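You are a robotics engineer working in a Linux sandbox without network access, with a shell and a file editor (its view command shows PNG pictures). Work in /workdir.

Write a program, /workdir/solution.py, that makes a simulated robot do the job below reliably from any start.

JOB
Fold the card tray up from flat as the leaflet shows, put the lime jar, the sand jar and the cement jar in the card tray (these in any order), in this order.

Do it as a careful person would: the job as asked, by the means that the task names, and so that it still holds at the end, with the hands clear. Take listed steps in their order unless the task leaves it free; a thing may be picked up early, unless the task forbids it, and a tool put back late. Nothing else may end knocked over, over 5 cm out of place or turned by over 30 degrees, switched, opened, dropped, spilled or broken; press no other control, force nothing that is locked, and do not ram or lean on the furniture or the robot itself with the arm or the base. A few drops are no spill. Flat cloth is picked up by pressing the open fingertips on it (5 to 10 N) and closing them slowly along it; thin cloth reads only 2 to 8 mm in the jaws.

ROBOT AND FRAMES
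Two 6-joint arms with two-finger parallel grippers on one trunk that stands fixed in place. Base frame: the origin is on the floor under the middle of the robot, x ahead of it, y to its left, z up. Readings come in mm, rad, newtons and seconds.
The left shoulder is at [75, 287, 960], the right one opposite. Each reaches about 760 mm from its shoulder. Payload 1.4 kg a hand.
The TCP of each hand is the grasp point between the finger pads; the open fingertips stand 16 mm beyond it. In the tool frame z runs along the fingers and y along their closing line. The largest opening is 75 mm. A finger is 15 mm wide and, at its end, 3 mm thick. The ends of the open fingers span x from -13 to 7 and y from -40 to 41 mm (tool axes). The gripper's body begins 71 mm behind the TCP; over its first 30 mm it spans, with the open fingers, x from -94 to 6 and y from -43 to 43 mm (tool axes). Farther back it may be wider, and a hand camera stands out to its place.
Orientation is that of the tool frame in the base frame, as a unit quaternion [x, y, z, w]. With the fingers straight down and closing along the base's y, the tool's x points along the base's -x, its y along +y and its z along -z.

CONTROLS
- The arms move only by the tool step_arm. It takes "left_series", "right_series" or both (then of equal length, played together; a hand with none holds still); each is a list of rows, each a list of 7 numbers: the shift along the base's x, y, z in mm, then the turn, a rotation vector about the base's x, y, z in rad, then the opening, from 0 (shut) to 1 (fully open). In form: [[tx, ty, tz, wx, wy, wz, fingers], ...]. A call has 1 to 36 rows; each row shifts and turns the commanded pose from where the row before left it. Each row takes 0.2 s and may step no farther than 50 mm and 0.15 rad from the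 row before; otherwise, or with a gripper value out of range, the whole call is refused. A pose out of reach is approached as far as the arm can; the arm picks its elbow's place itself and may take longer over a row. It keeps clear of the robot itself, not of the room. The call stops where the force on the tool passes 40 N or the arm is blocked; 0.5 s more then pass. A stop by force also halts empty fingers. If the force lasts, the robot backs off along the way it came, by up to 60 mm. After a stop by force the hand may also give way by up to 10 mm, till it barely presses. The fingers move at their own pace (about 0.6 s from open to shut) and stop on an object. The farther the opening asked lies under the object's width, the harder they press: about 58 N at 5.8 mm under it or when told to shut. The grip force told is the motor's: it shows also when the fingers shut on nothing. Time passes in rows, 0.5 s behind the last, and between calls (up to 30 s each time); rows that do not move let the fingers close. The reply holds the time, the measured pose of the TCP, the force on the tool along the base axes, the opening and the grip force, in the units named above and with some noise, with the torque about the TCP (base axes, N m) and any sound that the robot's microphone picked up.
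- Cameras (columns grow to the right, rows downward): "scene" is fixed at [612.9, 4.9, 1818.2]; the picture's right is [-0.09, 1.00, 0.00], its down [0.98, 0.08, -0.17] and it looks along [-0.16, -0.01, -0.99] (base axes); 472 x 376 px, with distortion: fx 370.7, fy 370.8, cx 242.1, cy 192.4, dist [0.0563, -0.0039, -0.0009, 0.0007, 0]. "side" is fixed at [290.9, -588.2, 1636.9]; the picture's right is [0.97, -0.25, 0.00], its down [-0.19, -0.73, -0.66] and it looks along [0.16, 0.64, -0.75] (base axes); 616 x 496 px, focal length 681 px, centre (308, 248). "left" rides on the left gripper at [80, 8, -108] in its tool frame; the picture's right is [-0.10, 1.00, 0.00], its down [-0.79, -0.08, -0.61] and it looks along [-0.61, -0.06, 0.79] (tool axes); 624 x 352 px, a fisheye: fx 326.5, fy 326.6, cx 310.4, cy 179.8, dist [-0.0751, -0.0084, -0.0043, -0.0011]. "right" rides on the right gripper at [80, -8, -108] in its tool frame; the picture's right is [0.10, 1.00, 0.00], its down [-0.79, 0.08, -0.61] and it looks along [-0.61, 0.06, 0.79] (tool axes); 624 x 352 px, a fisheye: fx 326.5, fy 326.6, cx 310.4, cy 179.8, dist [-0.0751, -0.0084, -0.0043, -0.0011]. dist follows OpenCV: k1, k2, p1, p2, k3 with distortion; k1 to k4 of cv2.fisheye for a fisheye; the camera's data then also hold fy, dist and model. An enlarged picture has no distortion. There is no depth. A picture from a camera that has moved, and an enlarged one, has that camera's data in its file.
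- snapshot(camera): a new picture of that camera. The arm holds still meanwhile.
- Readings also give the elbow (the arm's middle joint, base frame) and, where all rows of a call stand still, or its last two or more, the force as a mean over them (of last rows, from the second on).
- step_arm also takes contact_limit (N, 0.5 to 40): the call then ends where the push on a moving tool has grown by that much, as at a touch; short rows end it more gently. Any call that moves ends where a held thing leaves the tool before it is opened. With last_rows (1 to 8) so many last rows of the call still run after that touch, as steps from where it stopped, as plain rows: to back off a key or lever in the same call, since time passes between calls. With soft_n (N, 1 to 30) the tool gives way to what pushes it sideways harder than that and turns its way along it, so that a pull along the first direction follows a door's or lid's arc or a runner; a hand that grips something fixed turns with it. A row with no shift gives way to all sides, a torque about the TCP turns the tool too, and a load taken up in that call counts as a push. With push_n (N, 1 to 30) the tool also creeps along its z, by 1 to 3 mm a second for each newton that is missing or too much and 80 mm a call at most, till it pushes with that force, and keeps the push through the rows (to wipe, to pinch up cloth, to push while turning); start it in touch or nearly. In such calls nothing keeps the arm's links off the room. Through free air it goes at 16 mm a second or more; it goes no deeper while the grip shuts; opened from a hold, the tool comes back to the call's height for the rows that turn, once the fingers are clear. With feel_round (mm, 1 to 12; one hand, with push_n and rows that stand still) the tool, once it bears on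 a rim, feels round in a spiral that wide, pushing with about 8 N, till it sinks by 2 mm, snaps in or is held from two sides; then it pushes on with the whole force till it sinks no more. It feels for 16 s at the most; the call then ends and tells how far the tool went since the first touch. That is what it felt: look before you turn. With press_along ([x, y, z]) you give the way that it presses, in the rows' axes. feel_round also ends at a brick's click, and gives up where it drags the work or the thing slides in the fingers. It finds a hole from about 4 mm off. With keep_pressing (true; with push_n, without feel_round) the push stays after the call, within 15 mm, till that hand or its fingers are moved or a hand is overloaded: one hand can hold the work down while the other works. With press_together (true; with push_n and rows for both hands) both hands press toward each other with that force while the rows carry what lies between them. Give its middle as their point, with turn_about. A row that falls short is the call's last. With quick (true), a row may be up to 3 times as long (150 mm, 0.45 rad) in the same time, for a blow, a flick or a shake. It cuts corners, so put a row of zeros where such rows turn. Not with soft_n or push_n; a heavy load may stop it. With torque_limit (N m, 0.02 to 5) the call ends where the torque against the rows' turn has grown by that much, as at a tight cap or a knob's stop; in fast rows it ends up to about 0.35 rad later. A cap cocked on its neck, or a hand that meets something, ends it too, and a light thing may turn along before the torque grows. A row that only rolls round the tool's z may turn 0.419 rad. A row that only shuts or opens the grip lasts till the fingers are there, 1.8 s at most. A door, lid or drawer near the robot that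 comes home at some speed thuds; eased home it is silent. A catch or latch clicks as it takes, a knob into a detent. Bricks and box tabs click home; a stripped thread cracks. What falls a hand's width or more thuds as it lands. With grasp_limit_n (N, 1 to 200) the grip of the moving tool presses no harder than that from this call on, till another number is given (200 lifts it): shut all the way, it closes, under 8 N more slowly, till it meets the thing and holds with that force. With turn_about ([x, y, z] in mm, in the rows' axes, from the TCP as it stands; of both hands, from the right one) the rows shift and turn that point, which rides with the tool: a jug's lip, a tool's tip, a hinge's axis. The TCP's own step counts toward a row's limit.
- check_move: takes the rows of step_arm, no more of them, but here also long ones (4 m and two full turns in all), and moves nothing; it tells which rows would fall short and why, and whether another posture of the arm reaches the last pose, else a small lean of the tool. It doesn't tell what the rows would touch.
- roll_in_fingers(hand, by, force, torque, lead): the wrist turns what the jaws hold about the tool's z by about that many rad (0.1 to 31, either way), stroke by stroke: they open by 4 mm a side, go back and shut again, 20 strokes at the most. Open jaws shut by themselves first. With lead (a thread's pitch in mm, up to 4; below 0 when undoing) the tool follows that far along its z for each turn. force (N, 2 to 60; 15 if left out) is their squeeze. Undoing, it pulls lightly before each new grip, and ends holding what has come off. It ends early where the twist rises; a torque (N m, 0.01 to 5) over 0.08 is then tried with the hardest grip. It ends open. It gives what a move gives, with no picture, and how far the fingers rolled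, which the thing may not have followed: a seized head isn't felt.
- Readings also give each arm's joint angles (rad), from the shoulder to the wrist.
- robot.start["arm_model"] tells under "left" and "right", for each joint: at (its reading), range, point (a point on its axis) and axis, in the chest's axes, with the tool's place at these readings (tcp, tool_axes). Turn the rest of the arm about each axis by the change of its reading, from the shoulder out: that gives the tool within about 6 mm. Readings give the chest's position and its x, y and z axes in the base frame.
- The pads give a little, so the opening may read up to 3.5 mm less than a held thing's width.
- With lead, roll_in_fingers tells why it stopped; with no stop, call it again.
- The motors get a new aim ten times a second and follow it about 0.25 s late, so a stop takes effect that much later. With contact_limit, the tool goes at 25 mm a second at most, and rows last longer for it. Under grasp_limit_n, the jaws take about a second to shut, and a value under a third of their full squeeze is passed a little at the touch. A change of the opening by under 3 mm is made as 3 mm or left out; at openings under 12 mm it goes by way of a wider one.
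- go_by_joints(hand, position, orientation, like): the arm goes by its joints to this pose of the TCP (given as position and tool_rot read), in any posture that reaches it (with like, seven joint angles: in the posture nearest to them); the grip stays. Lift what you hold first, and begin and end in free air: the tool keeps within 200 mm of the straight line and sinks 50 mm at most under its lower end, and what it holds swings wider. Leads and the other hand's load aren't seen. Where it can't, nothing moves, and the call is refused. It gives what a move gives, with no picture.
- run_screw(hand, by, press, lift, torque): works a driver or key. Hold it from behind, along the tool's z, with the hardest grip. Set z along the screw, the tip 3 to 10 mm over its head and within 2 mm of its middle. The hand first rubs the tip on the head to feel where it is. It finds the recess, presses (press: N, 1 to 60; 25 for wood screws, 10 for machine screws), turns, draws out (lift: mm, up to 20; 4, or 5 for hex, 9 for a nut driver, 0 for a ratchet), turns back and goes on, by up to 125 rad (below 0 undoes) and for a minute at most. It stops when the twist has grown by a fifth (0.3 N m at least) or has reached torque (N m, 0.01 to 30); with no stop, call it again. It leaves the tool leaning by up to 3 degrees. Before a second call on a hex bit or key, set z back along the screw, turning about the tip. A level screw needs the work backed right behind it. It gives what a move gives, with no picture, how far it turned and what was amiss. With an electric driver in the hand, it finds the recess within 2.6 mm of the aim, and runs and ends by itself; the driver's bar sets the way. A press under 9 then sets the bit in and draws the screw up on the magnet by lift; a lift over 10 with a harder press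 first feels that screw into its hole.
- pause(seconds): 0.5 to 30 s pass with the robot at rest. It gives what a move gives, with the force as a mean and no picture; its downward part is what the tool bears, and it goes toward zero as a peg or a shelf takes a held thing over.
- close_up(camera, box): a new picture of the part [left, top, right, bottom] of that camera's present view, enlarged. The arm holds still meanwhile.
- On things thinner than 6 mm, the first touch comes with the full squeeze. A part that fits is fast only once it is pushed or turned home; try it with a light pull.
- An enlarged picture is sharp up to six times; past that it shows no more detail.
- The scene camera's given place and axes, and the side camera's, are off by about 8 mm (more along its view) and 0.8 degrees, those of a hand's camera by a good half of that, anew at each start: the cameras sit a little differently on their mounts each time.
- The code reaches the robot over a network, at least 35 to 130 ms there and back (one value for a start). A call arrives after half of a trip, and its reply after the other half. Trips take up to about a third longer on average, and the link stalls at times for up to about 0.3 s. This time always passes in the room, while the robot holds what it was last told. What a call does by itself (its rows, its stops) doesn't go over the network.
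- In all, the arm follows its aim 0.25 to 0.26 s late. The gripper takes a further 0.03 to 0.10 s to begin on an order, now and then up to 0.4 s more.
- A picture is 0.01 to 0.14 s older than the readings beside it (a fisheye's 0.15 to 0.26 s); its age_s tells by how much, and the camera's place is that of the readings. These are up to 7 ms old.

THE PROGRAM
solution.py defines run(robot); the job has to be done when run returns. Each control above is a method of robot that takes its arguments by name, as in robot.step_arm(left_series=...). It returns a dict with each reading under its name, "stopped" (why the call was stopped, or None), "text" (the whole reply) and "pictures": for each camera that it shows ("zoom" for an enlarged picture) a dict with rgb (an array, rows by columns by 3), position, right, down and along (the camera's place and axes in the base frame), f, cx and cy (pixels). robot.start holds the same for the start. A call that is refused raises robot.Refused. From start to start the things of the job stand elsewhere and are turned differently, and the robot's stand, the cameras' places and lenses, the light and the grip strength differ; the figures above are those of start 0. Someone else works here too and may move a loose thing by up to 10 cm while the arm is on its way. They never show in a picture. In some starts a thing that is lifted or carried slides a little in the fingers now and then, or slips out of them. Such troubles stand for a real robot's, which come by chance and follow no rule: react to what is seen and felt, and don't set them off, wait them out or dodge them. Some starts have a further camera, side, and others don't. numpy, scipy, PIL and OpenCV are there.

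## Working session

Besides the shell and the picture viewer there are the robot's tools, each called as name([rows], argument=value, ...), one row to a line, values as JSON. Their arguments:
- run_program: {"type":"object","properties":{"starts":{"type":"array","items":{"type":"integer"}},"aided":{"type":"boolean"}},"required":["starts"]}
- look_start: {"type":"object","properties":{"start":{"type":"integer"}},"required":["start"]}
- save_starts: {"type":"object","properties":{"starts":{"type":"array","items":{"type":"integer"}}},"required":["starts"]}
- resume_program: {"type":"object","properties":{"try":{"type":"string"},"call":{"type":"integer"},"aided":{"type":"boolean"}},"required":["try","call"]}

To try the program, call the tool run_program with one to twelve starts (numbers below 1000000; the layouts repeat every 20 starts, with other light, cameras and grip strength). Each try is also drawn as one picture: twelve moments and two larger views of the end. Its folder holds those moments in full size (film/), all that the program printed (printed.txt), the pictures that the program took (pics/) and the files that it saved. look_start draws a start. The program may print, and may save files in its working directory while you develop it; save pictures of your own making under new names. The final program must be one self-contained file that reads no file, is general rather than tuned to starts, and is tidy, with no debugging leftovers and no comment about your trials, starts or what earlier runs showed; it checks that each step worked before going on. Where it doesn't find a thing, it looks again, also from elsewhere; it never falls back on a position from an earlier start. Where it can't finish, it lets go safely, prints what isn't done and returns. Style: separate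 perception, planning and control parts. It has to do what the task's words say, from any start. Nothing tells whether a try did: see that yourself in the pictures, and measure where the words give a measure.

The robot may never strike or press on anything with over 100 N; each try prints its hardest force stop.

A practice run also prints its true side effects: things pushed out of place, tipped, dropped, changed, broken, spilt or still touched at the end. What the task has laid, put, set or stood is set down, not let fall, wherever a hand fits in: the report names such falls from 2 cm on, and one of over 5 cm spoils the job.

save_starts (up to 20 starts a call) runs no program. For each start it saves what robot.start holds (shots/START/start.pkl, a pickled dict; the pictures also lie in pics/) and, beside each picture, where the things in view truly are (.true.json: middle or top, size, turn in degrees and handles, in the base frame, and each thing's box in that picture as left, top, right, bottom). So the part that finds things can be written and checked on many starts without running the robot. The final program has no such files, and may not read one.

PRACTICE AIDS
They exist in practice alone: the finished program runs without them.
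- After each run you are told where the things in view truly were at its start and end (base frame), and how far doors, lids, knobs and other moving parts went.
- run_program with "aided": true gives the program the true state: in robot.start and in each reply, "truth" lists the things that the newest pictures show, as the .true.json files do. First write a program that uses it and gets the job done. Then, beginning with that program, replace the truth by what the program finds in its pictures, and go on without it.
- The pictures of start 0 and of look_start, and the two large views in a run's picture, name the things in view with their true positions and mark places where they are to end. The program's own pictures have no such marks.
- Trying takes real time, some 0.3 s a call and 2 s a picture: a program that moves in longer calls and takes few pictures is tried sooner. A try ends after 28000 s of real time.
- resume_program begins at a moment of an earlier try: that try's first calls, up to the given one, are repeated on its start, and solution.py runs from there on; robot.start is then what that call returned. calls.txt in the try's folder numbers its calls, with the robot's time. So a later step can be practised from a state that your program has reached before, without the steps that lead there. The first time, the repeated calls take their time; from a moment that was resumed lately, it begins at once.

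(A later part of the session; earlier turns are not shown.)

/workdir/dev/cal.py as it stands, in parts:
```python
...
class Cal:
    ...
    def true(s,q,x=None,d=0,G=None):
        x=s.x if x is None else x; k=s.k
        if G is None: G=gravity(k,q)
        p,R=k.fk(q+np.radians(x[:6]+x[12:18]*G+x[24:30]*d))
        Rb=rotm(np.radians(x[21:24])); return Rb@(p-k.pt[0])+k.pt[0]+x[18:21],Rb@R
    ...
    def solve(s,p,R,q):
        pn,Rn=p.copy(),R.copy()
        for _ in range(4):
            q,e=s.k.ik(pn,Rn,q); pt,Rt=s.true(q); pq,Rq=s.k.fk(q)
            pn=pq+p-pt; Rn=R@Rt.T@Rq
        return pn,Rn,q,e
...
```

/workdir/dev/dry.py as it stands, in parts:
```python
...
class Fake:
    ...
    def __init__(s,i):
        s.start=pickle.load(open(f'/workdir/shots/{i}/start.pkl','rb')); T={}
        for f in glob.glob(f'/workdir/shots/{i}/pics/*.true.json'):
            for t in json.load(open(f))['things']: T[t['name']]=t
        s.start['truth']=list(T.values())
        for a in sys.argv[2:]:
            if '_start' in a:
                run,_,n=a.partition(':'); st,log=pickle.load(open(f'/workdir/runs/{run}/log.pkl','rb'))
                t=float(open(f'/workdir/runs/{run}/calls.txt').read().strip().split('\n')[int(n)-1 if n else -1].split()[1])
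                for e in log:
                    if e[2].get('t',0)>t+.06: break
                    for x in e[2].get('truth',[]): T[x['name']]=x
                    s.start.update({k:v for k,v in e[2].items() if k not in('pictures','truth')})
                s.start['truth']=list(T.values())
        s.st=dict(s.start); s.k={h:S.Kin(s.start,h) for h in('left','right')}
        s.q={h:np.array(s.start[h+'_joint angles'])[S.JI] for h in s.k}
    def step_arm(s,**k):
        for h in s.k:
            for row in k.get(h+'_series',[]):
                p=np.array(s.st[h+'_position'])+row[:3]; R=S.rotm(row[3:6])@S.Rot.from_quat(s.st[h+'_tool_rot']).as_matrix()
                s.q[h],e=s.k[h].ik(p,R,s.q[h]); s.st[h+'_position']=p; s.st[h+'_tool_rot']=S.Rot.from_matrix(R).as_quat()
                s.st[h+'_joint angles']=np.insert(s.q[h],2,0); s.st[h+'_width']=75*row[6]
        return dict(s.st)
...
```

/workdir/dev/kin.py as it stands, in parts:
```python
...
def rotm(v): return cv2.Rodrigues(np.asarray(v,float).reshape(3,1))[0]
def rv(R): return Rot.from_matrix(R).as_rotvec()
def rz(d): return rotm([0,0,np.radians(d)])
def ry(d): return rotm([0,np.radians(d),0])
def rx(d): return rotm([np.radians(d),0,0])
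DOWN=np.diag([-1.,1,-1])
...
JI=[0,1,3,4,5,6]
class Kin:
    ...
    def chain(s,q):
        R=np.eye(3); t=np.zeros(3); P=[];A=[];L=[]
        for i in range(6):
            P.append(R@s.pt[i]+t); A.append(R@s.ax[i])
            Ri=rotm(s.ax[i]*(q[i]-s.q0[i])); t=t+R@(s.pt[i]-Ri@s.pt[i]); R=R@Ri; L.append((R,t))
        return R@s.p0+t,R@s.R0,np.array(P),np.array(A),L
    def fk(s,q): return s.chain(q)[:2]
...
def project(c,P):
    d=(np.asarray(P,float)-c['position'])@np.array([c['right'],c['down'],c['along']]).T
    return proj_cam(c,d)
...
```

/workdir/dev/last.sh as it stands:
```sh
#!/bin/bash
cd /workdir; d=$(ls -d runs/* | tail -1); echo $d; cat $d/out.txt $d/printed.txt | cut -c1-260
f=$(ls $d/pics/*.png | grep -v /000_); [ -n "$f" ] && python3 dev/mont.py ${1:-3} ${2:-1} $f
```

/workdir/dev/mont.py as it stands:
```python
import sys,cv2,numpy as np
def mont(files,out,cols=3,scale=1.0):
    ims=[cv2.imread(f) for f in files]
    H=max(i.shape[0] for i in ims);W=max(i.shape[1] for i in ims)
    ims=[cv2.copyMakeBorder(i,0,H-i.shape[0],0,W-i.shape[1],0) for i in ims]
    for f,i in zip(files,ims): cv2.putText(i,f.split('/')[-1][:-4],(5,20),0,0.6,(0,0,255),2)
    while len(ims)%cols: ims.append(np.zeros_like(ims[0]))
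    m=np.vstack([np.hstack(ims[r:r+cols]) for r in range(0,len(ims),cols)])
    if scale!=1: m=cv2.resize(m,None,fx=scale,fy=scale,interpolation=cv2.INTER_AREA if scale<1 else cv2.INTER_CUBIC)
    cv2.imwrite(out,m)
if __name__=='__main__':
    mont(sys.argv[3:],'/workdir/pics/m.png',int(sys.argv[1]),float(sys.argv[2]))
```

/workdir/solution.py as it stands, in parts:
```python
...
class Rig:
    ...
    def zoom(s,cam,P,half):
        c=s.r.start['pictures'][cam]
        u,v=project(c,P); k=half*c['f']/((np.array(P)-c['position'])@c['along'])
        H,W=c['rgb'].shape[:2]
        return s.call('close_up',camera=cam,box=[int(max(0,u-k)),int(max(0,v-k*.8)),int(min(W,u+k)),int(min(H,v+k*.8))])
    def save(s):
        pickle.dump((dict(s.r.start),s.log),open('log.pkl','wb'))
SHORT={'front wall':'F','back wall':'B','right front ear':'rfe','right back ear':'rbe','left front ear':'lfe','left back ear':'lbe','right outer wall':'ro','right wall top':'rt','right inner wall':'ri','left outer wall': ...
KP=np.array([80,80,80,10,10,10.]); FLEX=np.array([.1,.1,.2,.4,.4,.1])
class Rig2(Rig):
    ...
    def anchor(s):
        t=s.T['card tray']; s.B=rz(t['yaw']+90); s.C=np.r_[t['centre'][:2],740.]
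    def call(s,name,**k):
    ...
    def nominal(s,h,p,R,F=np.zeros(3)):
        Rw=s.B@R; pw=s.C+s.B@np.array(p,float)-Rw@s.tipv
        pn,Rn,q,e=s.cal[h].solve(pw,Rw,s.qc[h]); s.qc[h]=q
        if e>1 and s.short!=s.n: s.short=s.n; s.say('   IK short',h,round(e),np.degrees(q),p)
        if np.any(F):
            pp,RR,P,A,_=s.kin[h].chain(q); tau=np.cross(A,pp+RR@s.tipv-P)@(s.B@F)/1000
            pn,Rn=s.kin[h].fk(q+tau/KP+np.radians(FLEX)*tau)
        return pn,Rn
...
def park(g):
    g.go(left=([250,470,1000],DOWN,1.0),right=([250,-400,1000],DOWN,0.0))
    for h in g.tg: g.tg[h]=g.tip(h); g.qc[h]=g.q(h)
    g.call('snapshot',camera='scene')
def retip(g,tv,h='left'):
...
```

```bash
cd /workdir; python3 - <<'E'
import pickle,numpy as np
np.set_printoptions(precision=2,suppress=True,linewidth=200)
st,log=pickle.load(open('runs/021_start8/log.pkl','rb'))
c=np.array(st['left_position'],float)
for i,(n,k,r) in enumerate(log,1):
    rows=np.array(k.get('left_series',np.zeros((0,7)))).reshape(-1,7)
    c=c+rows[:,:3].sum(0)
    print(i,len(rows),r.get('t'),'cmd',c,'meas',r.get('left_position'),'dr',np.degrees(rows[:,3:6].sum(0)),r.get('left_ft_force'), np.degrees(r.get('left_joint angles',[0])).round(1))
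print(log[9][2]['text'][:1200]); print(log[11][2]['text'][:600])
E
```

```text
1 9 2.4 cmd [ 250.  470. 1000.] meas [248.6, 470.4, 999.9] dr [0.   0.23 0.11] [-3.2, -3.6, -3.4] [-36.    3.5   0.   96.5  79.9  90.3 -36.1]
2 0 None cmd [ 250.  470. 1000.] meas None dr [0. 0. 0.] None [0.]
3 14 5.8 cmd [270.09 166.86 824.51] meas [267.7, 168.6, 825.2] dr [ -0.52  -5.39 -91.8 ] [0.3, 0.1, 1.7] [ 39.7   7.1   0.  134.5  33.9  89.  -51.3]
4 2 6.8 cmd [269.21 167.03 779.31] meas [270.2, 165.9, 782.1] dr [ 0.08  0.1  -0.  ] [-0.2, 0.2, 2.3] [ 39.8  14.9   0.  138.   22.   89.  -51.5]
5 4 8.1 cmd [268.82 167.14 762.27] meas [270.3, 166.1, 763.9] dr [ 0.03  0.04 -0.  ] [1.4, 0.8, 0.3] [ 39.7  18.8   0.  138.9  17.3  89.  -51.6]
6 14 10.7 cmd [194.14 192.86 731.33] meas [263.0, 168.1, 756.0] dr [ 1.91 16.91  1.16] [0.5, -0.2, 20.3] [ 39.9  20.2   0.  139.7  16.4  88.1 -51.6]
7 17 11.5 cmd [129.23 217.01 706.1 ] meas [263.3, 168.2, 754.8] dr [ 2.05 15.02  0.78] [0.9, -1.9, 20.6] [ 40.1  20.4   0.  139.7  16.1  88.6 -51.7]
8 12 12.7 cmd [ 71.73 238.17 682.42] meas [263.5, 169.3, 754.5] dr [ 1.32 15.84  1.01] [-1.8, -1.7, 23.8] [ 39.8  21.    0.  139.   17.   88.4 -51.9]
9 12 13.5 cmd [ 20.25 255.63 659.36] meas [263.3, 169.4, 754.2] dr [ 0.58 15.65  0.62] [-1.5, -1.4, 25.5] [ 39.8  21.1   0.  139.   17.   88.4 -51.8]
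10 12 14.3 cmd [-24.8  270.44 636.73] meas [263.3, 169.4, 754.2] dr [ 0.16 16.26  0.41] [-1.7, -1.1, 25.0] [ 39.8  21.1   0.  139.   17.   88.4 -51.8]
11 13 15.1 cmd [-60.04 281.51 613.82] meas [263.3, 169.4, 754.2] dr [-0.46 17.1   0.05] [-0.7, -1.7, 25.0] [ 39.8  21.1   0.  139.   17.   88.4 -51.8]
12 18 19.4 cmd [-85.03 288.94 590.04] meas [264.7, 170.0, 752.8] dr [-1.25 17.87 -0.38] [-1.6, -6.4, 35.9] [ 37.9  24.1   0.  134.6  22.7  85.7 -54. ]
13 6 21.1 cmd [-74.13 285.43 588.49] meas [266.4, 170.9, 753.5] dr [-0.66  0.67 -0.45] [-3.1, -4.3, 36.9] [ 36.6  25.7   0.  131.8  26.3  84.3 -55.4]
14 6 22.9 cmd [-63.19 282.12 586.39] meas [268.2, 171.4, 754.8] dr [-0.65  0.64 -0.51] [-3.2, -3.6, 37.5] [ 35.6  27.5   0.  128.8  30.2  83.1 -56.8]
15 6 24.7 cmd [-52.16 279.02 583.7 ] meas [270.2, 172.2, 755.9] dr [-0.64  0.61 -0.56] [-3.3, -3.0, 37.6] [ 34.2  29.3   0.  125.8  33.9  81.4 -58.4]
16 6 26.6 cmd [-40.97 276.11 580.34] meas [283.5, 172.1, 752.9] dr [-0.64  0.58 -0.61] [0.5, -2.4, 36.7] [ 32.4  32.    0.  122.2  35.9  80.9 -61.3]
17 12 29.6 cmd [-45.42 280.9  620.87] meas [269.7, 171.5, 765.3] dr [3.02 1.24 1.29] [3.4, -3.0, 12.4] [ 32.9  29.7   0.  122.7  39.7  78.9 -61.1]
18 4 31.0 cmd [-61.24 281.79 614.11] meas [260.5, 166.4, 758.3] dr [  0.37 -19.97   0.99] [2.5, -3.7, 14.7] [ 41.7  17.9   0.  142.7  12.9  89.9 -50. ]
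19 3 32.2 cmd [-52.45 279.16 695.19] meas [241.6, 180.3, 825.1] dr [-0.28 -1.85 -0.02] [2.5, -1.2, -2.0] [ 41.7   3.5   0.  138.7  35.4  89.4 -49.3]
20 7 34.2 cmd [131.46 282.97 683.39] meas [424.1, 181.4, 816.2] dr [0.86 1.1  0.  ] [-6.7, 2.8, 0.5] [ 23.7  34.6   0.   97.5  46.5  88.9 -67.3]
21 2 35.2 cmd [131.09 282.96 638.23] meas [426.0, 182.0, 773.3] dr [ 0.02  0.05 -0.  ] [-2.7, 2.1, 1.4] [ 23.5  39.9   0.   99.7  38.9  89.  -67.3]
22 4 36.6 cmd [130.92 282.96 621.17] meas [426.6, 181.4, 758.9] dr [ 0.01  0.02 -0.  ] [-0.6, 1.3, 2.9] [ 23.5  41.8   0.  100.2  36.4  89.  -67.2]
23 14 40.0 cmd [ 98.43 285.91 544.8 ] meas [423.4, 181.2, 747.1] dr [-1.31  5.59 -0.2 ] [-7.9, -1.5, 35.9] [ 24.5  43.7   0.  100.5  35.   90.8 -66.3]
24 6 41.8 cmd [ 93.93 286.35 545.39] meas [423.5, 182.2, 746.7] dr [0.05 0.45 0.03] [-3.9, -1.8, 36.1] [ 24.3  43.6   0.  100.8  34.6  90.7 -66.7]
25 4 43.6 cmd [ 72.39 289.64 549.55] meas [411.1, 182.2, 747.3] dr [0.5  1.   0.32] [-3.7, -1.7, 37.0] [ 24.8  40.9   0.  105.7  31.5  90.  -66.3]
26 12 46.6 cmd [125.54 283.23 607.35] meas [439.7, 181.2, 760.0] dr [ 0.63 -8.02 -0.13] [0.5, -0.9, 8.5] [ 23.9  41.    0.  101.9  31.5  91.5 -67.6]
27 1 47.4 cmd [126.79 283.13 609.98] meas [439.7, 181.1, 760.4] dr [ 0.04 -0.26  0.01] [3.2, -0.9, 6.6] [ 23.9  40.8   0.  102.2  31.2  91.5 -67.6]
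28 3 48.5 cmd [131.09 282.86 695.21] meas [424.0, 183.9, 823.8] dr [ 0.07 -0.86  0.02] [-2.2, 0.4, -1.7] [ 23.7  32.8   0.   98.7  46.   89.9 -67.3]
t: 14.3
left_position: [263.3, 169.4, 754.2]
left_tool_rot: [0.717, 0.696, -0.012, 0.027]
left_ft_force: [-1.7, -1.1, 25.0]
left_ft_torque: [0.09, -0.89, 0.05]
left_width: 67.1
left_finger_force: 15.8
left_joint angles: [0.695, 0.368, 0.0, 2.426, 0.297, 1.543, -0.904]
left_elbow: [148.0, 226.1, 1206.0]
left hand out of reach, approached as far as the arm can: row 1 (row 1: the arm would meet the robot's body; short by 5.0 mm and 0.017 rad)
right_position: [249.2, -400.1, 1000.4]
right_tool_rot: [0.001, 1.0, -0.003, -0.001]
right_ft_force: [-1.0, 1.0, -0.9]
right_ft_torque: [-0.05, 0.03, -0.01]
right_width: 0.0
right_finger_force: 34.1
right_joint angles: [-0.4, -0.07, 0.0, 1.813, 1.396, 1.578, -0.398]
right_elbow: [60.9, -300.8, 1222.8]
left joints allow a turn about the tool's z of: [0.0, -0.698]
chest position: [-0.1, -0.4, 959.9]
chest axes: [[1.0, 0.0, 0.0003], [0.0, 1.0, 0.0002], [-0.0003, -0.0002, 1.0]]
t: 19.4
left_position: [264.7, 170.0, 752.8]
left_tool_rot: [0.717, 0.696, -0.039, -0.006]
left_ft_force: [-1.6, -6.4, 35.9]
left_ft_torque: [0.32, -1.35, 0.14]
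left_width: 66.7
left_finger_force: 18.0
left_joint angles: [0.661, 0.421, 0.0, 2.349, 0.396, 1.496, -0.942]
left_elbow: [161.1, 222.0, 1200.9]
right_position: [249.3, -400.2, 1000.4]
right_tool_rot: [0.001, 1.0, -0.003, 0.0]
right_ft_force: [-0.6, 1.7, -0.5]
right_ft_torque: [-0.06, -0.01, 0.02]
right_width: 0.0
right_finger_force: 34.4
right_joint angles: [-0.4, -0.07, 0.0, 1.812, 1.396, 1.578, -0.398]
right_elbow: [60.9, -300.8, 122
```

```bash
cd /workdir; cat > dev/rig3.py <<'E'
SHORT={'front wall':'F','back wall':'B','right front ear':'rfe','right back ear':'rbe','left front ear':'lfe','left back ear':'lbe','right outer wall':'ro','right wall top':'rt','right inner wall':'ri','left outer wall':'lo','left wall top':'lt','left inner wall':'li'}
KP=np.array([80,80,80,10,10,10.]); FLEX=np.radians([.1,.1,.2,.4,.4,.1])
Z=np.array([0,0,1.]); U=np.array([1.,0,0]); V=np.array([0,1.,0])
class W:
    def __init__(s,p,R,w=0,F=(0,0,0),side=0): s.p=np.array(p,float); s.R=R; s.w=w; s.F=np.array(F,float); s.side=side
    def off(s): return np.array([-1,s.side*s.w/2,16.])
    def on(s,side): return W(s.p+s.R[:,1]*(side-s.side)*s.w/2,s.R,s.w,s.F,side)
    def but(s,**k): return W(**{**dict(p=s.p,R=s.R,w=s.w,F=s.F,side=s.side),**k})
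    def into(s,B,C): return W(C+B@s.p,B@s.R,s.w,B@s.F,s.side)
class G:
    def __init__(s,robot,n):
        import glob
        st0=pickle.load(open(f'/workdir/shots/{n}/start.pkl','rb')); s.st0=st0
        s.r=robot; s.last=dict(robot.start); s.n=0; s.log=[]; s.out=open('out.txt','w'); s.states={}
        H=('left','right'); s.kin={h:Kin(st0,h) for h in H}
        X=pickle.load(open(f'/workdir/dev/x_start{n}.pkl','rb')); s.cal={h:Cal(s.kin[h],h,X[h]) for h in H}
        s.T={}; s.absorb(robot.start); old=None
        for f in sorted(glob.glob('/workdir/runs/*/st.pkl')) if robot.start['t']>0 else []:
            old=pickle.load(open(f,'rb')).get(s.key()) or old
        s.qc={h:s.q(h) for h in H}
        if old:
            s.cmd,goal,T,s.B,s.C=old; s.T={**T,**s.T}; s.goal={h:W(**goal[h]) for h in H}; s.say('resumed')
        else:
            s.anchor(); s.cmd={h:s.pose(h) for h in H}; s.goal={h:s.world(h) for h in H}
    def say(s,*a): print(*a,file=s.out,flush=True)
    def key(s): return (round(s.last['t'],1),*s.last['left_position'],*s.last['right_position'])
    def save(s): pickle.dump((dict(s.r.start),s.log),open('log.pkl','wb')); pickle.dump(s.states,open('st.pkl','wb'))
    def q(s,h): return np.array(s.last[h+'_joint angles'])[JI]
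    def pose(s,h): return np.array(s.last[h+'_position'],float),Rot.from_quat(s.last[h+'_tool_rot']).as_matrix()
    def width(s,h): return s.last[h+'_width']
    def world(s,h,side=0):
        p,R=s.cal[h].true(s.q(h)); w=W(p,R,s.width(h),side=side); w.p=p+R@w.off(); return w
    def local(s,w): return w.into(s.B.T,-s.B.T@s.C)
    def at(s,h,side=0): return s.local(s.world(h,side))
    def aim(s,h): return s.local(s.goal[h])
    def absorb(s,r):
        for t in r.get('truth',[]): s.T[t['name']]=t
        s.seen={t['name'] for t in r.get('truth',[])}
    def anchor(s):
        t=s.T['card tray']; s.B=rz(t['yaw']+90); s.C=np.r_[t['centre'][:2],740.]
    def call(s,name,**k):
        r=getattr(s.r,name)(**k); s.n+=1; s.last.update(r); s.log.append((name,k,dict(r))); s.absorb(r)
        if hasattr(s,'goal'): s.states[s.key()]=(dict(s.cmd),{h:dict(vars(w)) for h,w in s.goal.items()},dict(s.T),s.B,s.C)
        return r
    def nominal(s,h,w):
        pn,Rn,q,e=s.cal[h].solve(w.p-w.R@w.off(),w.R,s.qc[h]); s.qc[h]=q
        if e>1 and getattr(s,'short',-1)!=s.n: s.short=s.n; s.say('   IK short',h,round(e),np.degrees(q),s.local(w).p)
        if np.any(w.F):
            pp,RR,P,A,_=s.kin[h].chain(q); tau=np.cross(A,pp+RR@w.off()-P)@w.F/1000
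            pn,Rn=s.kin[h].fk(q+tau/KP+FLEX*tau)
        return pn,Rn
    def rows(s,h,ws,step,rstep):
        rows=[]
        for w in ws:
            a=s.goal[h].on(w.side); d=rv(w.R@a.R.T)
            n=int(np.ceil(max(1,np.linalg.norm(w.p-a.p)/step,np.linalg.norm(d)/rstep,np.linalg.norm(w.F-a.F)/2.5,abs(w.w-a.w)/(8 if w.side else 99))-1e-6))
            for j in range(1,n+1):
                f=j/n; m=W(a.p+f*(w.p-a.p),rotm(d*f)@a.R,a.w+f*(w.w-a.w),a.F+f*(w.F-a.F),w.side); pn,Rn=s.nominal(h,m)
                dp=pn-s.cmd[h][0]; dr=rv(Rn@s.cmd[h][1].T); k=int(np.ceil(max(1e-9,np.linalg.norm(dp)/49,np.linalg.norm(dr)/.149)))
                rows+=[[*map(float,dp/k),*map(float,dr/k),float(np.clip(m.w/75,0,1))]]*k; s.cmd[h]=(pn,Rn)
            s.goal[h]=w
        return rows
    def go(s,tag='',step=35,rstep=.13,hold=0,kw={},**H):
        rows={h:s.rows(h,[w.into(s.B,s.C) for w in (ws if isinstance(ws,list) else [ws])],step,rstep) for h,ws in H.items()}
        N=max(map(len,rows.values()))+hold
        for r in rows.values(): r+=[[0]*6+[r[-1][6]]]*(N-len(r))
        for i in range(0,N,36):
            r=s.call('step_arm',**{h+'_series':v[i:i+36] for h,v in rows.items()},**kw)
            bad=[l for l in r['text'].split('\n') if 'out of reach' in l]
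            if r['stopped'] or bad:
                s.rep(tag,H); s.say('STOP',r['stopped'],bad); s.look(); s.save(); raise SystemExit
        if tag: s.rep(tag,H)
    def state(s):
        t=s.T['card tray']; d=s.B.T@(np.array(t['centre'])-s.C)
        return f"tray{'' if 'card tray' in s.seen else '?'} {d.round().astype(int).tolist()} yaw {t['yaw']+90:.0f} tilt {t['tilt']:.0f} "+' '.join(f"{b}={s.ang(a):.0f}{'' if 'card tray '+a in s.seen else '?'}" for a,b in SHORT.items() if abs(s.ang(a))>=1.5)
    def ang(s,a): return s.T.get('card tray '+a,{}).get('now',0)
    def rep(s,tag,hs=()):
        o=''; I=lambda x: str(np.round(x).astype(int).tolist()).replace(' ','')
        for h in hs:
            a=s.aim(h); m=s.at(h,a.side); o+=f" {h[0]} {I(m.p)} d{I(m.p-a.p)} F{I(-s.B.T@s.last[h+'_ft_force'])} w{s.width(h):.0f}"
        snd=[l for l in s.last['text'].split('\n') if 'sound' in l or 'hear' in l or 'click' in l]
        s.say(s.n,tag,o,'|',s.state(),*snd)
    def look(s,cam='side',P=(0,0,30),half=260):
        c=s.st0['pictures'][cam]; P=s.C+s.B@np.array(P,float)
        u,v=project(c,P); k=half*c['f']/((P-c['position'])@c['along']); H,Wd=c['rgb'].shape[:2]
        return s.call('close_up',camera=cam,box=[int(max(0,u-k)),int(max(0,v-k*.8)),int(min(Wd,u+k)),int(min(H,v+k*.8))])
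    def park(s,hs=('left','right'),snap=True):
        P={'left':[250,470,1000],'right':[250,-400,1000]}
        s.go(**{h:s.local(W(P[h],DOWN,0)) for h in hs},step=45)
        if snap: s.call('snapshot',camera='scene')
def guard(f):
    def run(robot):
        try: f(robot)
        except SystemExit: pass
    return run
E
cat > dev/mk.sh <<'E'
#!/bin/bash
cd /workdir/dev; (cat kin.py vis.py; sed '/^if __name__/,$d' cal.py; cat rig3.py "$@") | grep -v '^from \(kin\|rig\|vis\) import' > ../solution.py
E
sed -i 's/^S.Rig.save=.*/S.G.save=lambda s:None/' dev/dry.py
cat > dev/p2.py <<'E'
sind=lambda a: np.sin(np.radians(a)); cosd=lambda a: np.cos(np.radians(a))
def hold_on(g,h,p,R,N=12):
    p=np.array([*p,3.])
    g.go(**{h:[W(p+[0,0,110],R),W(p+[0,0,25],R)]})
    g.go('hold',**{h:[W(p+[0,0,4],R),W(p,R,0,[0,0,-N])]},step=5)
def hold_off(g,h):
    a=g.aim(h); g.go(**{h:[a.but(F=(0,0,0)),a.but(F=(0,0,0),p=a.p+[0,0,110])]})
def spring(th): return np.interp(th,[0,9,15,48,83,124],[0,9,9.5,27,42,55])
def wall(g,sg,v,lean=0,h='left',C=4.5):
    d=sg*U; ax=np.cross(d,Z); R0=rz(-90)@DOWN; side=np.sign(R0[:,1]@d); hinge=66.5*d+v*V+1.5*Z
    Rt=lambda t: rotm(ax*np.radians(t))@rx(-lean)@R0
    R=Rt(-10); lift=7.5*sind(lean)
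    def arc(th,ov,C):
        r=cosd(th)*d+sind(th)*Z; n=cosd(th)*Z-sind(th)*d
        return W(hinge+58*r-(1.5+ov-lift)*Z-ov*.17*d,R,75,.125*spring(th)*n-C*r,side)
    out=W(hinge+66*d+(lift-1.5)*Z,R,75,side=side)
    g.go(**{h:[out.but(p=out.p+100*Z),out.but(p=out.p+20*Z)]})
    g.go('down',**{h:[out.but(p=out.p+3*Z),out.but(F=-2.5*Z)]},step=5)
    a=arc(0,0,C); g.go('in',**{h:a.but(F=a.F-2.5*Z)},step=3,hold=1)
    for th in (6,12,18,24): g.go(f'up{th}',**{h:arc(th,0,C)},step=3)
    g.go('rel',**{h:[arc(10,0,2),out.but(p=out.p+8*Z),out.but(F=-2*Z)]},step=5)
    a=arc(9,9,3); g.go('in',**{h:a.but(F=a.F-2*Z)},step=3,hold=1)
    for th,ov,c in((20,9,3),(35,9,3),(50,12,2),(65,20,1),(78,28,0)): g.go(f'up{th}',**{h:arc(th,ov,c)},step=6)
    a=g.aim(h); g.go('shut',**{h:a.but(w=3)}); g.go(**{h:g.aim(h).on(0).but(w=0)},hold=2)
    def Q(t,w=0,F=2): return W(hinge+Rt(t)@[0,0,-29],Rt(t),w,-F*Z)
    return Q
def overfold(g,Q,h='left',top=44):
    g.go('pinch',**{h:Q(0)})
    g.go('over',**{h:[Q(t) for t in np.linspace(0,top,6)]})
    g.call('pause',seconds=30)
    g.go('back',**{h:[Q(t) for t in np.linspace(top,-6,6)]})
    a=g.aim(h).but(F=(0,0,0),w=30); g.go(**{h:a},hold=2); g.go('off',**{h:a.but(p=a.p+80*Z)}); g.anchor()
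E
cat > dev/e17.py <<'E'
@guard
def run(robot):
    g=G(robot,8); g.park()
    for sg,roll in((1,115),(-1,65)):
        hold_on(g,'right',(-15*sg,-45),rx(38)@rz(roll)@DOWN)
        Q=wall(g,sg,45,12)
        hold_off(g,'right'); g.park(['right'],False)
        overfold(g,Q)
        g.park(); g.anchor()
    g.look(); g.save()
E
bash dev/mk.sh p2.py e17.py; python3 dev/dry.py 8
```

```text
(no output)
```

run_program(starts=[8], aided=true)

```text
start 8: the program ran to its end; ended at 163 s after 59 calls; force stops 0; side effects: none; picture: runs/022_start8/film.png
truly, at the start (base frame, mm): card tray middle [365.0, 180.0, 741.0], turned -90.0 degrees; lime jar middle [323.0, -140.0, 777.0], turned -90.0 degrees; card tray inside top [369.0, 180.0, 743.0], turned -90.0 degrees; sand jar middle [405.0, -140.0, 777.0], turned -90.0 degrees; cement jar middle [487.0, -140.0, 777.0], turned -90.0 degrees; jar tray middle [405.0, -140.0, 745.0], turned -90.0 degrees; card tray front wall middle [269.0, 180.0, 741.0], turned to 0.0 degrees (shut 90.0, open 0.0); card tray right inner wall middle [365.0, -22.0, 741.0], turned to 0.0 degrees (shut 90.0, open 0.0); card tray right front ear middle [271.0, 45.0, 741.0], turned to 0.0 degrees (shut 90.0, open 0.0); card tray right wall top middle [365.0, 10.0, 741.0], turned to 0.0 degrees (shut 90.0, open 0.0); card tray right outer wall middle [365.0, 42.0, 741.0], turned to 0.0 degrees (shut 90.0, open 0.0); card tray back wall middle [461.0, 180.0, 741.0], turned to 0.0 degrees (shut 90.0, open 0.0); card tray left front ear middle [271.0, 315.0, 741.0], turned to 0.0 degrees (shut 90.0, open 0.0); card tray left outer wall middle [365.0, 318.0, 741.0], turned to 0.0 degrees (shut 90.0, open 0.0);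 card tray right back ear middle [459.0, 45.0, 741.0], turned to 0.0 degrees (shut 90.0, open 0.0); card tray left wall top middle [365.0, 350.0, 741.0], turned to 0.0 degrees (shut 90.0, open 0.0)
truly, at the end (base frame, mm): card tray middle [364.0, 183.0, 741.0], turned -89.0 degrees; lime jar middle [323.0, -140.0, 777.0], turned -90.0 degrees; card tray inside top [368.0, 183.0, 743.0], turned -89.0 degrees; sand jar middle [405.0, -140.0, 777.0], turned -90.0 degrees; cement jar middle [487.0, -140.0, 777.0], turned -90.0 degrees; card tray left inner wall middle [360.0, 384.0, 742.0], turned to -0.0 degrees (shut 90.0, open 0.0); card tray left front ear middle [267.0, 316.0, 742.0], turned to 0.0 degrees (shut 90.0, open 0.0); card tray left wall top middle [361.0, 353.0, 742.0], turned to -0.0 degrees (shut 90.0, open 0.0); card tray left outer wall middle [361.0, 320.0, 742.0], turned to 0.0 degrees (shut 90.0, open 0.0); card tray left back ear middle [456.0, 319.0, 742.0], turned to 0.0 degrees (shut 90.0, open 0.0); card tray front wall middle [268.0, 181.0, 742.0], turned to 0.9 degrees (shut 90.0, open 0.0); jar tray middle [405.0, -140.0, 745.0], turned -90.0 degrees; card tray back wall middle [460.0, 184.0, 742.0], turned to 0.7 degrees (shut 90.0, open 0.0)
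truly, parts that move: card tray front wall turns from 90 (shut) to 0 (open) degrees: 0 at the start, 0 to 1.3 on the way, 0.9 at the end; card tray right inner wall turns from 90 (shut) to 0 (open) degrees: 0 at the start, 0 to 0 on the way, -0 at the end; card tray right front ear turns from 90 (shut) to 0 (open) degrees: 0 at the start, 0 to 0 on the way, 0 at the end; card tray right wall top turns from 90 (shut) to 0 (open) degrees: 0 at the start, 0 to 0 on the way, -0 at the end; card tray right outer wall turns from 90 (shut) to 0 (open) degrees: 0 at the start, 0 to 0.1 on the way, 0.1 at the end; card tray back wall turns from 90 (shut) to 0 (open) degrees: 0 at the start, 0 to 4 on the way, 0.7 at the end; card tray left front ear turns from 90 (shut) to 0 (open) degrees: 0 at the start, 0 to 0 on the way, 0 at the end; card tray left outer wall turns from 90 (shut) to 0 (open) degrees: 0 at the start, 0 to 0.1 on the way, 0 at the end
```

```bash
cd /workdir; bash dev/last.sh
```

```text
runs/022_start8
4 hold  r [-15,-51,4] d[0,-6,1] F[1,1,-16] w0 | tray [0, 0, 1] yaw 0 tilt 0 
6 down  l [131,46,2] d[-1,1,0] F[5,0,-3] w75 | tray [0, 0, 1] yaw 0 tilt 0 
7 in  l [122,46,2] d[-2,1,0] F[-7,0,-4] w75 | tray [0, 0, 1] yaw 0 tilt 0 
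8 up6  l [121,46,3] d[-4,1,-5] F[-5,-1,1] w75 | tray [-1, 0, 1] yaw 1 tilt 0 
9 up12  l [87,50,10] d[-37,5,-4] F[2,0,-2] w75 | tray [-2, 1, 1] yaw 1 tilt 0 
10 up18  l [75,52,9] d[-47,7,-10] F[-2,0,1] w75 | tray [-2, 1, 1] yaw 1 tilt 0 
11 up24  l [71,52,15] d[-48,7,-10] F[-2,1,0] w75 | tray [-2, 1, 1] yaw 1 tilt 0 
12 rel  l [130,44,2] d[-2,-1,1] F[5,0,-3] w75 | tray [-2, 1, 1] yaw 1 tilt 0 
13 in  l [120,44,2] d[-2,-1,0] F[-4,1,-4] w75 | tray [-2, 1, 1] yaw 1 tilt 0 
14 up20  l [118,44,7] d[-1,-1,-6] F[-5,0,2] w75 | tray [-3, 1, 1] yaw 2 tilt 0 B=4
15 up35  l [76,49,18] d[-36,4,-8] F[-2,0,0] w75 | tray [-4, 1, 1] yaw 2 tilt 0 
16 up50  l [65,49,28] d[-36,4,-6] F[-2,-1,0] w75 | tray [-4, 1, 1] yaw 2 tilt 0 
17 up65  l [47,50,28] d[-41,5,-6] F[-2,0,0] w75 | tray [-4, 1, 1] yaw 2 tilt 0 
18 up78  l [45,51,30] d[-29,6,0] F[-6,-1,-2] w75 | tray [-4, 1, 1] yaw 2 tilt 0 
19 shut  l [29,47,33] d[-45,2,3] F[4,0,0] w3 | tray [-4, 1, 1] yaw 2 tilt 0 
23 pinch  l [62,51,24] d[-5,0,-5] F[-4,1,2] w0 | tray [-4, 2, 1] yaw 2 tilt 0 
24 over  l [37,55,12] d[-10,4,-10] F[0,1,-2] w0 | tray [-4, 2, 1] yaw 2 tilt 0 
26 back  l [65,51,27] d[-4,0,-3] F[6,0,-1] w0 | tray [-4, 2, 1] yaw 2 tilt 0 
28 off  l [67,52,106] d[-2,1,-4] F[1,0,2] w30 | tray [-4, 2, 1] yaw 2 tilt 0 
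32 hold  r [13,-48,5] d[-2,-3,2] F[1,1,-16] w0 | tray [0, 0, 1] yaw 2 tilt 0 
34 down  l [-134,46,3] d[-2,1,1] F[-1,0,-9] w75 | tray [0, 0, 1] yaw 2 tilt 0 
35 in  l [-121,47,3] d[3,2,2] F[5,-1,-2] w75 | tray [1, 0, 1] yaw 2 tilt 0 
36 up6  l [-97,37,13] d[27,-8,6] F[1,0,1] w75 | tray [2, 0, 1] yaw 1 tilt 0 
37 up12  l [-80,31,24] d[43,-14,10] F[1,-1,4] w75 | tray [2, 0, 1] yaw 1 tilt 0 
38 up18  l [-77,32,29] d[45,-13,10] F[0,0,2] w75 | tray [2, 0, 1] yaw 1 tilt 0 
39 up24  l [-75,33,36] d[44,-12,11] F[0,1,2] w75 | tray [2, 0, 1] yaw 1 tilt 0 
40 rel  l [-134,47,3] d[-1,2,1] F[1,-1,-7] w75 | tray [2, 0, 1] yaw 1 tilt 0 
41 in  l [-131,50,3] d[-9,5,1] F[8,-1,-10] w75 | tray [2, 0, 1] yaw 1 tilt 0 
42 up20  l [-93,36,19] d[26,-9,6] F[0,1,1] w75 | tray [3, 0, 1] yaw 1 tilt 0 
43 up35  l [-75,34,35] d[37,-11,9] F[-3,3,1] w75 | tray [3, 0, 1] yaw 1 tilt 0 
44 up50  l [-63,35,44] d[39,-10,10] F[1,0,1] w75 | tray [3, 0, 1] yaw 1 tilt 0 
45 up65  l [-44,34,47] d[44,-11,13] F[1,0,1] w75 | tray [3, 0, 1] yaw 1 tilt 0 
46 up78  l [-24,34,46] d[50,-11,16] F[3,-1,-1] w75 | tray [3, 0, 1] yaw 1 tilt 0 
47 shut  l [-24,32,51] d[49,-13,21] F[-2,0,1] w4 | tray [3, 0, 1] yaw 1 tilt 0 
51 pinch  l [-70,53,29] d[-4,2,-1] F[5,0,-1] w0 | tray [3, 1, 1] yaw 1 tilt 0 
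52 over  l [-39,51,15] d[7,0,-7] F[2,1,-1] w0 | tray [3, 1, 1] yaw 1 tilt 0 
54 back  l [-76,54,26] d[-6,3,-4] F[1,-2,-1] w0 | tray [3, 1, 1] yaw 1 tilt 0 
56 off  l [-71,52,107] d[-1,1,-3] F[-1,-1,2] w30 | tray [3, 1, 1] yaw 1 tilt 0 
```

```bash
cd /workdir; cat > dev/e18.py <<'E'
def trial(g,name,R,w,side,C,lead,dz=0,v=60):
    h='left'; g.anchor(); d=U; hinge=66.5*d+v*V
    def P(a,z,Fu=0,Fz=0): return W(hinge+(a+lead)*d+(z+dz)*Z,R,w,[Fu,0,Fz],side)
    g.go(left=P(66,40)); g.go(left=P(66,15))
    g.go(left=[P(66,3),P(66,0,0,-2.5)],step=5)
    g.go(left=P(58,0,-C,-2.5),step=3,hold=1); m=g.at(h,side); o=f"{name} in {m.p} tilt {np.degrees(np.arcsin(m.R[0,2])):.0f} th {g.ang('back wall')} |"; z0=m.p[2]; u0=m.p[0]
    g.go(left=P(58,0,-C,0))
    for z in range(2,23,2):
        g.go(left=P(58,z,-C,0.13*min(z,12)),step=2); m=g.at(h,side); o+=f" {m.p[2]-z0:.1f}:{g.ang('back wall'):.1f}"
        if m.p[0]<u0-12 or g.ang('back wall')>11: break
    g.say(o); g.go(left=[g.aim(h).but(F=(0,0,0)),P(70,30)])
@guard
def run(robot):
    g=G(robot,8); g.park()
    hold_on(g,'right',(-15,-55),rx(38)@rz(115)@DOWN,14)
    R0=rz(-90)@DOWN; side=np.sign(R0[0,1])
    g.go(left=W([130,60,120],R0,75,side=side))
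    for t in(4,12,22,35): trial(g,f'pad{t}',ry(t)@R0,75,side,5,0,3*sind(t))
    trial(g,'outer',ry(20)@R0,0,0,5,3,1)
    trial(g,'xface',DOWN,0,0,5,7)
    g.save()
E
bash dev/mk.sh p2.py e18.py; python3 dev/dry.py 8
```

```text
   IK short left 121 [ 11.7  76.8  21.7  88.   82.9 -81.5] [134.5  60.   36.4]
   IK short left 154 [ 11.3  78.1  24.9  88.   81.9 -82.5] [132.5  60.   16.7]
   IK short left 151 [ 11.3  78.6  24.9  88.   81.9 -82.5] [132.5  60.   12.7]
   IK short left 146 [ 11.4  80.1  24.9  88.   81.8 -82.5] [129.8  60.    1.7]
   IK short left 53 [ 11.5  88.2  11.9  88.   81.8 -82.4] [124.5  60.    1.7]
   IK short left 54 [ 11.5  87.9  11.9  88.   81.8 -82.4] [124.5  60.    3.7]
   IK short left 56 [ 11.5  87.7  11.9  88.   81.8 -82.4] [124.5  60.    5.7]
   IK short left 57 [ 11.5  87.4  11.9  88.   81.8 -82.4] [124.5  60.    7.7]
   IK short left 58 [ 11.5  87.2  11.9  88.   81.8 -82.4] [124.5  60.    9.7]
   IK short left 60 [ 11.5  86.9  11.9  88.   81.8 -82.4] [124.5  60.   11.7]
   IK short left 61 [ 11.5  86.6  11.9  88.   81.8 -82.4] [124.5  60.   13.7]
   IK short left 61 [ 11.5  86.3  12.   88.   81.8 -82.4] [124.5  60.   15.7]
   IK short left 62 [ 11.5  86.1  12.   88.   81.8 -82.4] [124.5  60.   17.7]
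   IK short left 63 [ 11.5  85.8  12.1  88.   81.9 -82.4] [124.5  60.   19.7]
   IK short left 64 [ 11.5  85.4  12.3  88.   81.9 -82.4] [124.5  60.   21.7]
   IK short left 65 [ 11.5  85.1  12.5  88.   81.9 -82.4] [124.5  60.   23.7]
   IK short left 65 [ 11.5  85.1  12.5  88.   81.9 -82.4] [124.5  60.   23.7]
   IK short left 46 [ 11.3  83.7  12.5  88.   82.8 -82. ] [115.7  60.   49.2]
   IK short left 222 [ 11.6 118.    2.   88.   84.3 -80.9] [135.5  60.   12. ]
   IK short left 211 [ 11.6 118.    2.   88.   84.2 -80.9] [132.8  60.    1. ]
   IK short left 210 [ 11.7 118.    2.   88.   84.2 -80.8] [127.5  60.    1. ]
   IK short left 211 [ 11.7 118.    2.   88.   84.2 -80.8] [127.5  60.    3. ]
   IK short left 213 [ 11.7 118.    2.   88.   84.2 -80.8] [127.5  60.    5. ]
   IK short left 215 [ 11.7 118.    2.   88.   84.2 -80.8] [127.5  60.    7. ]
   IK short left 217 [ 11.7 118.    2.   88.   84.2 -80.8] [127.5  60.    9. ]
   IK short left 219 [ 11.7 118.    2.   88.   84.2 -80.7] [127.5  60.   11. ]
   IK short left 221 [ 11.7 118.    2.   88.   84.2 -80.7] [127.5  60.   13. ]
   IK short left 223 [ 11.7 118.    2.   88.   84.2 -80.7] [127.5  60.   15. ]
   IK short left 225 [ 11.7 118.    2.   88.   84.2 -80.7] [127.5  60.   17. ]
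   IK short left 227 [ 11.7 118.    2.   88.   84.2 -80.7] [127.5  60.   19. ]
   IK short left 228 [ 11.7 118.    2.   88.   84.2 -80.7] [127.5  60.   21. ]
   IK short left 230 [ 11.7 118.    2.   88.   84.2 -80.7] [127.5  60.   23. ]
   IK short left 230 [ 11.7 118.    2.   88.   84.2 -80.7] [127.5  60.   23. ]
   IK short left 242 [ 11.  118.    2.   88.   83.6 -74.5] [139.5  60.   31.7]
   IK short left 240 [  6.8 118.    2.   88.   88.3   4.9] [139.5  60.   15. ]
   IK short left 237 [  6.8 118.    2.   88.   88.3   4.9] [139.5  60.   11. ]
   IK short left 227 [  6.9 118.    2.   88.   88.3   5. ] [136.8  60.    0. ]
   IK short left 225 [  7.  118.    2.   88.   88.3   5.1] [131.5  60.    0. ]
   IK short left 227 [  7.  118.    2.   88.   88.3   5.1] [131.5  60.    2. ]
   IK short left 228 [  7.  118.    2.   88.   88.3   5. ] [131.5  60.    4. ]
   IK short left 230 [  7.  118.    2.   88.   88.3   5. ] [131.5  60.    6. ]
   IK short left 231 [  7.  118.    2.   88.   88.3   5. ] [131.5  60.    8. ]
   IK short left 233 [  7.  118.    2.   88.   88.3   5. ] [131.5  60.   10. ]
   IK short left 235 [  7.  118.    2.   88.   88.3   5. ] [131.5  60.   12. ]
   IK short left 236 [  7.  118.    2.   88.   88.3   5. ] [131.5  60.   14. ]
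   IK short left 238 [  7.  118.    2.   88.   88.3   5. ] [131.5  60.   16. ]
   IK short left 239 [  7.  118.    2.   88.   88.3   5. ] [131.5  60.   18. ]
   IK short left 241 [  7.  118.    2.   88.   88.3   5. ] [131.5  60.   20. ]
   IK short left 243 [  7.  118.    2.   88.   88.3   5. ] [131.5  60.   22. ]
   IK short left 243 [  7.  118.    2.   88.   88.3   5. ] [131.5  60.   22. ]
```

run_program(starts=[8], aided=true)

```text
start 8: the program ran to its end; ended at 43 s after 37 calls; force stops 0; side effects: keep box is still touched; picture: runs/023_start8/film.png
truly, at the start (base frame, mm): card tray middle [365.0, 180.0, 741.0], turned -90.0 degrees; lime jar middle [323.0, -140.0, 777.0], turned -90.0 degrees; card tray inside top [369.0, 180.0, 743.0], turned -90.0 degrees; sand jar middle [405.0, -140.0, 777.0], turned -90.0 degrees; cement jar middle [487.0, -140.0, 777.0], turned -90.0 degrees; jar tray middle [405.0, -140.0, 745.0], turned -90.0 degrees; card tray front wall middle [269.0, 180.0, 741.0], turned to 0.0 degrees (shut 90.0, open 0.0); card tray right inner wall middle [365.0, -22.0, 741.0], turned to 0.0 degrees (shut 90.0, open 0.0); card tray right front ear middle [271.0, 45.0, 741.0], turned to 0.0 degrees (shut 90.0, open 0.0); card tray right wall top middle [365.0, 10.0, 741.0], turned to 0.0 degrees (shut 90.0, open 0.0); card tray right outer wall middle [365.0, 42.0, 741.0], turned to 0.0 degrees (shut 90.0, open 0.0); card tray back wall middle [461.0, 180.0, 741.0], turned to 0.0 degrees (shut 90.0, open 0.0); card tray left front ear middle [271.0, 315.0, 741.0], turned to 0.0 degrees (shut 90.0, open 0.0); card tray left outer wall middle [365.0, 318.0, 741.0], turned to 0.0 degrees (shut 90.0,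 open 0.0); card tray right back ear middle [459.0, 45.0, 741.0], turned to 0.0 degrees (shut 90.0, open 0.0); card tray left wall top middle [365.0, 350.0, 741.0], turned to 0.0 degrees (shut 90.0, open 0.0)
truly, at the end (base frame, mm): card tray middle [353.0, 183.0, 741.0], turned -84.0 degrees; lime jar middle [323.0, -140.0, 777.0], turned -90.0 degrees; card tray inside top [357.0, 183.0, 743.0], turned -84.0 degrees; sand jar middle [405.0, -140.0, 777.0], turned -90.0 degrees; cement jar middle [487.0, -140.0, 777.0], turned -90.0 degrees; card tray right outer wall middle [367.0, 46.0, 742.0], turned to 0.1 degrees (shut 90.0, open 0.0); card tray back wall middle [449.0, 193.0, 741.0], turned to -0.0 degrees (shut 90.0, open 0.0); card tray right wall top middle [371.0, 14.0, 742.0], turned to -0.0 degrees (shut 90.0, open 0.0); card tray left back ear middle [433.0, 326.0, 742.0], turned to 0.2 degrees (shut 90.0, open 0.0); card tray right front ear middle [273.0, 39.0, 742.0], turned to 0.0 degrees (shut 90.0, open 0.0); card tray front wall middle [258.0, 173.0, 742.0], turned to 0.1 degrees (shut 90.0, open 0.0); card tray right back ear middle [461.0, 59.0, 742.0], turned to 0.2 degrees (shut 90.0, open 0.0); card tray right inner wall middle [374.0, -18.0, 742.0], turned to -0.0 degrees (shut 90.0, open 0.0); card tray left outer wall middle [339.0, 320.0, 742.0], turned to 0.2 degrees (shut 90.0, open 0.0); card tray left wall top middle [336.0, 352.0, 742.0], turned to -0.0 degrees (shut 90.0, open 0.0); card tray left inner wall middle [333.0, 383.0, 742.0], turned to -0.0 degrees (shut 90.0, open 0.0)
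truly, parts that move: card tray front wall turns from 90 (shut) to 0 (open) degrees: 0 at the start, 0 to 0.1 on the way, 0.1 at the end; card tray right inner wall turns from 90 (shut) to 0 (open) degrees: 0 at the start, 0 to 0 on the way, -0 at the end; card tray right front ear turns from 90 (shut) to 0 (open) degrees: 0 at the start, 0 to 0 on the way, 0 at the end; card tray right wall top turns from 90 (shut) to 0 (open) degrees: 0 at the start, 0 to 0 on the way, -0 at the end; card tray right outer wall turns from 90 (shut) to 0 (open) degrees: 0 at the start, 0 to 0.1 on the way, 0.1 at the end; card tray back wall turns from 90 (shut) to 0 (open) degrees: 0 at the start, 0 to 1.5 on the way, -0 at the end; card tray left front ear turns from 90 (shut) to 0 (open) degrees: 0 at the start, 0 to 0 on the way, 0 at the end; card tray left outer wall turns from 90 (shut) to 0 (open) degrees: 0 at the start, 0 to 0.2 on the way, 0.2 at the end
```

```bash
cd /workdir; bash dev/last.sh
```

```text
runs/023_start8
4 hold  r [-18,-61,4] d[-3,-6,1] F[0,0,-17] w0 | tray [0, 0, 1] yaw 0 tilt 0 
pad4 in [120.8  58.1  -0.5] tilt -5 th -0.0 | 0.5:-0.0 1.8:0.0 1.9:0.1 3.2:1.0 6.1:0.8
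pad12 in [121.   57.2  -0.1] tilt -13 th -0.0 | 1.3:0.1 2.3:0.2 2.6:0.4 4.8:1.5 8.3:-0.0
pad22 in [120.9  57.7   0.8] tilt -23 th -0.0 | 2.3:0.1 8.1:-0.0
   IK short left 20 [  9.8  66.8  46.5  88.   81.2 -78.8] [137.4  56.9  36.4]
36   l [155,51,30] d[23,-9,-12] F[6,-2,1] w75 | tray [0, 0, 1] yaw 6 tilt 0 
STOP None ['left hand out of reach, approached as far as the arm can: row 2 (row 2: joint 4 at its end (1 is at the shoulder); short by 13.0 mm and 0.105 rad)']
```

```bash
cd /workdir; cat > dev/p2.py <<'E'
sind=lambda a: np.sin(np.radians(a)); cosd=lambda a: np.cos(np.radians(a))
def hold_on(g,h,p,R,N=12):
    p=np.array([*p,3.])
    g.go(**{h:[W(p+[0,0,110],R),W(p+[0,0,25],R)]})
    g.go('hold',**{h:[W(p+[0,0,4],R),W(p,R,0,[0,0,-N])]},step=5)
def hold_off(g,h):
    a=g.aim(h); g.go(**{h:[a.but(F=(0,0,0)),a.but(F=(0,0,0),p=a.p+[0,0,110])]})
def pry(g,h,edge,d,R0,top,N,lim,t0=-2.5,th=0):
    """one-hand lift of the flap whose edge lies at edge, outward d"""
    ax=np.cross(d,Z); side=-np.sign(R0[:,1]@d); Rt=lambda t: rotm(ax*np.radians(t))@R0
    A=edge-69*d+3*Z
    def P(z,t,F,w=75): return W(A+z*Z,Rt(t),w,-F*Z,side)
    g.go(**{h:[P(90,t0,0),P(22,t0,0)]})
    g.go('down',**{h:[P(4,t0,0),P(0,t0,2),P(0,t0,N)]},step=5)
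    g.squeeze=True
    g.go('close',**{h:P(0,t0,N,69)},hold=3,kw=dict(grasp_limit_n=lim))
    g.go('lift',**{h:[P(0,t0+4,N,69),P(0,top,N*.85,69)]},rstep=.04)
    g.squeeze=False
    g.go(**{h:P(0,top,4)},hold=1,kw=dict(grasp_limit_n=200)); g.go('rel',**{h:[P(0,0,2),P(15,0,0)]})
def wall(g,sg,v,lean=0,h='left',C=5):
    d=sg*U; ax=np.cross(d,Z); R0=rz(-90)@DOWN; side=np.sign(R0[:,1]@d); hinge=66.5*d+v*V+1.5*Z
    Rt=lambda t: rotm(ax*np.radians(t))@rx(-lean)@R0
    R=Rt(-10); lift=7.5*sind(lean); th0=g.ang('back wall' if sg>0 else 'front wall'); o0=58*sind(th0)
    def arc(th,ov,C,T=3):
        r=cosd(th)*d+sind(th)*Z; n=cosd(th)*Z-sind(th)*d
        return W(hinge+58*r-(1.5+ov-lift)*Z-ov*.17*d,R,75,T*n-C*r,side)
    out=W(hinge+66*d+(lift-1.5)*Z,R,75,side=side)
    g.go(**{h:out.but(p=out.p+20*Z)})
    g.go('down',**{h:[out.but(p=out.p+3*Z),out.but(F=-2*Z)]},step=5)
    a=arc(th0,o0,C,0); g.go('in',**{h:a.but(F=a.F-2*Z)},step=3,hold=1)
    for th,ov,c in((20,o0,C),(35,o0,C-1),(50,o0+3,2),(65,20,1),(78,25,0)): g.go(f'up{th}',**{h:arc(th,ov,c)},step=6)
    a=g.aim(h); g.go('shut',**{h:a.but(w=3)}); g.go(**{h:g.aim(h).on(0).but(w=0)},hold=2)
    def Q(t,w=0,F=2): return W(hinge+Rt(t)@[0,0,-31],Rt(t),w,-F*Z)
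    return Q
def overfold(g,Q,h='left',top=44,to=None):
    g.go('pinch',**{h:Q(0)})
    g.go('over',**{h:[Q(t) for t in np.linspace(0,top,6)]})
    g.call('pause',seconds=30)
    g.go('back',**{h:[Q(t) for t in np.linspace(top,-6,6)]})
    a=g.aim(h).but(F=(0,0,0))
    if to is not None:
        a=a.but(p=a.p+g.B.T@(np.r_[to,740]-g.C)); g.go('moved',**{h:a},step=12)
    a=a.but(w=30); g.go(**{h:a},hold=2); g.go('off',**{h:a.but(p=a.p+80*Z)}); g.anchor()
E
python3 - <<'E'
s=open('/workdir/dev/rig3.py').read()
s=s.replace("float(np.clip(m.w/75,0,1))","0. if s.squeeze else float(np.clip(m.w/75,0,1))").replace("s.states={}","s.states={}; s.squeeze=False")
open('/workdir/dev/rig3.py','w').write(s)
E
cat > dev/e17.py <<'E'
@guard
def run(robot):
    g=G(robot,8); g.park()
    for sg,roll in((1,115),(-1,65)):
        pry(g,'left',sg*124.4*U+30*V,sg*U,rz(-90)@DOWN,19,23,16); g.anchor()
        a=g.aim('left'); g.go(left=a.but(p=a.p+40*Z+30*V+sg*20*U))
        hold_on(g,'right',(-15*sg,-45),rx(38)@rz(roll)@DOWN,14)
        Q=wall(g,sg,40,10)
        hold_off(g,'right'); g.park(['right'],False)
        overfold(g,Q,to=[415,180] if sg>0 else [385,180])
        g.park(); g.anchor()
    g.look(); g.save()
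E
bash dev/mk.sh p2.py e17.py; python3 dev/dry.py 8
```

```text
(no output)
```

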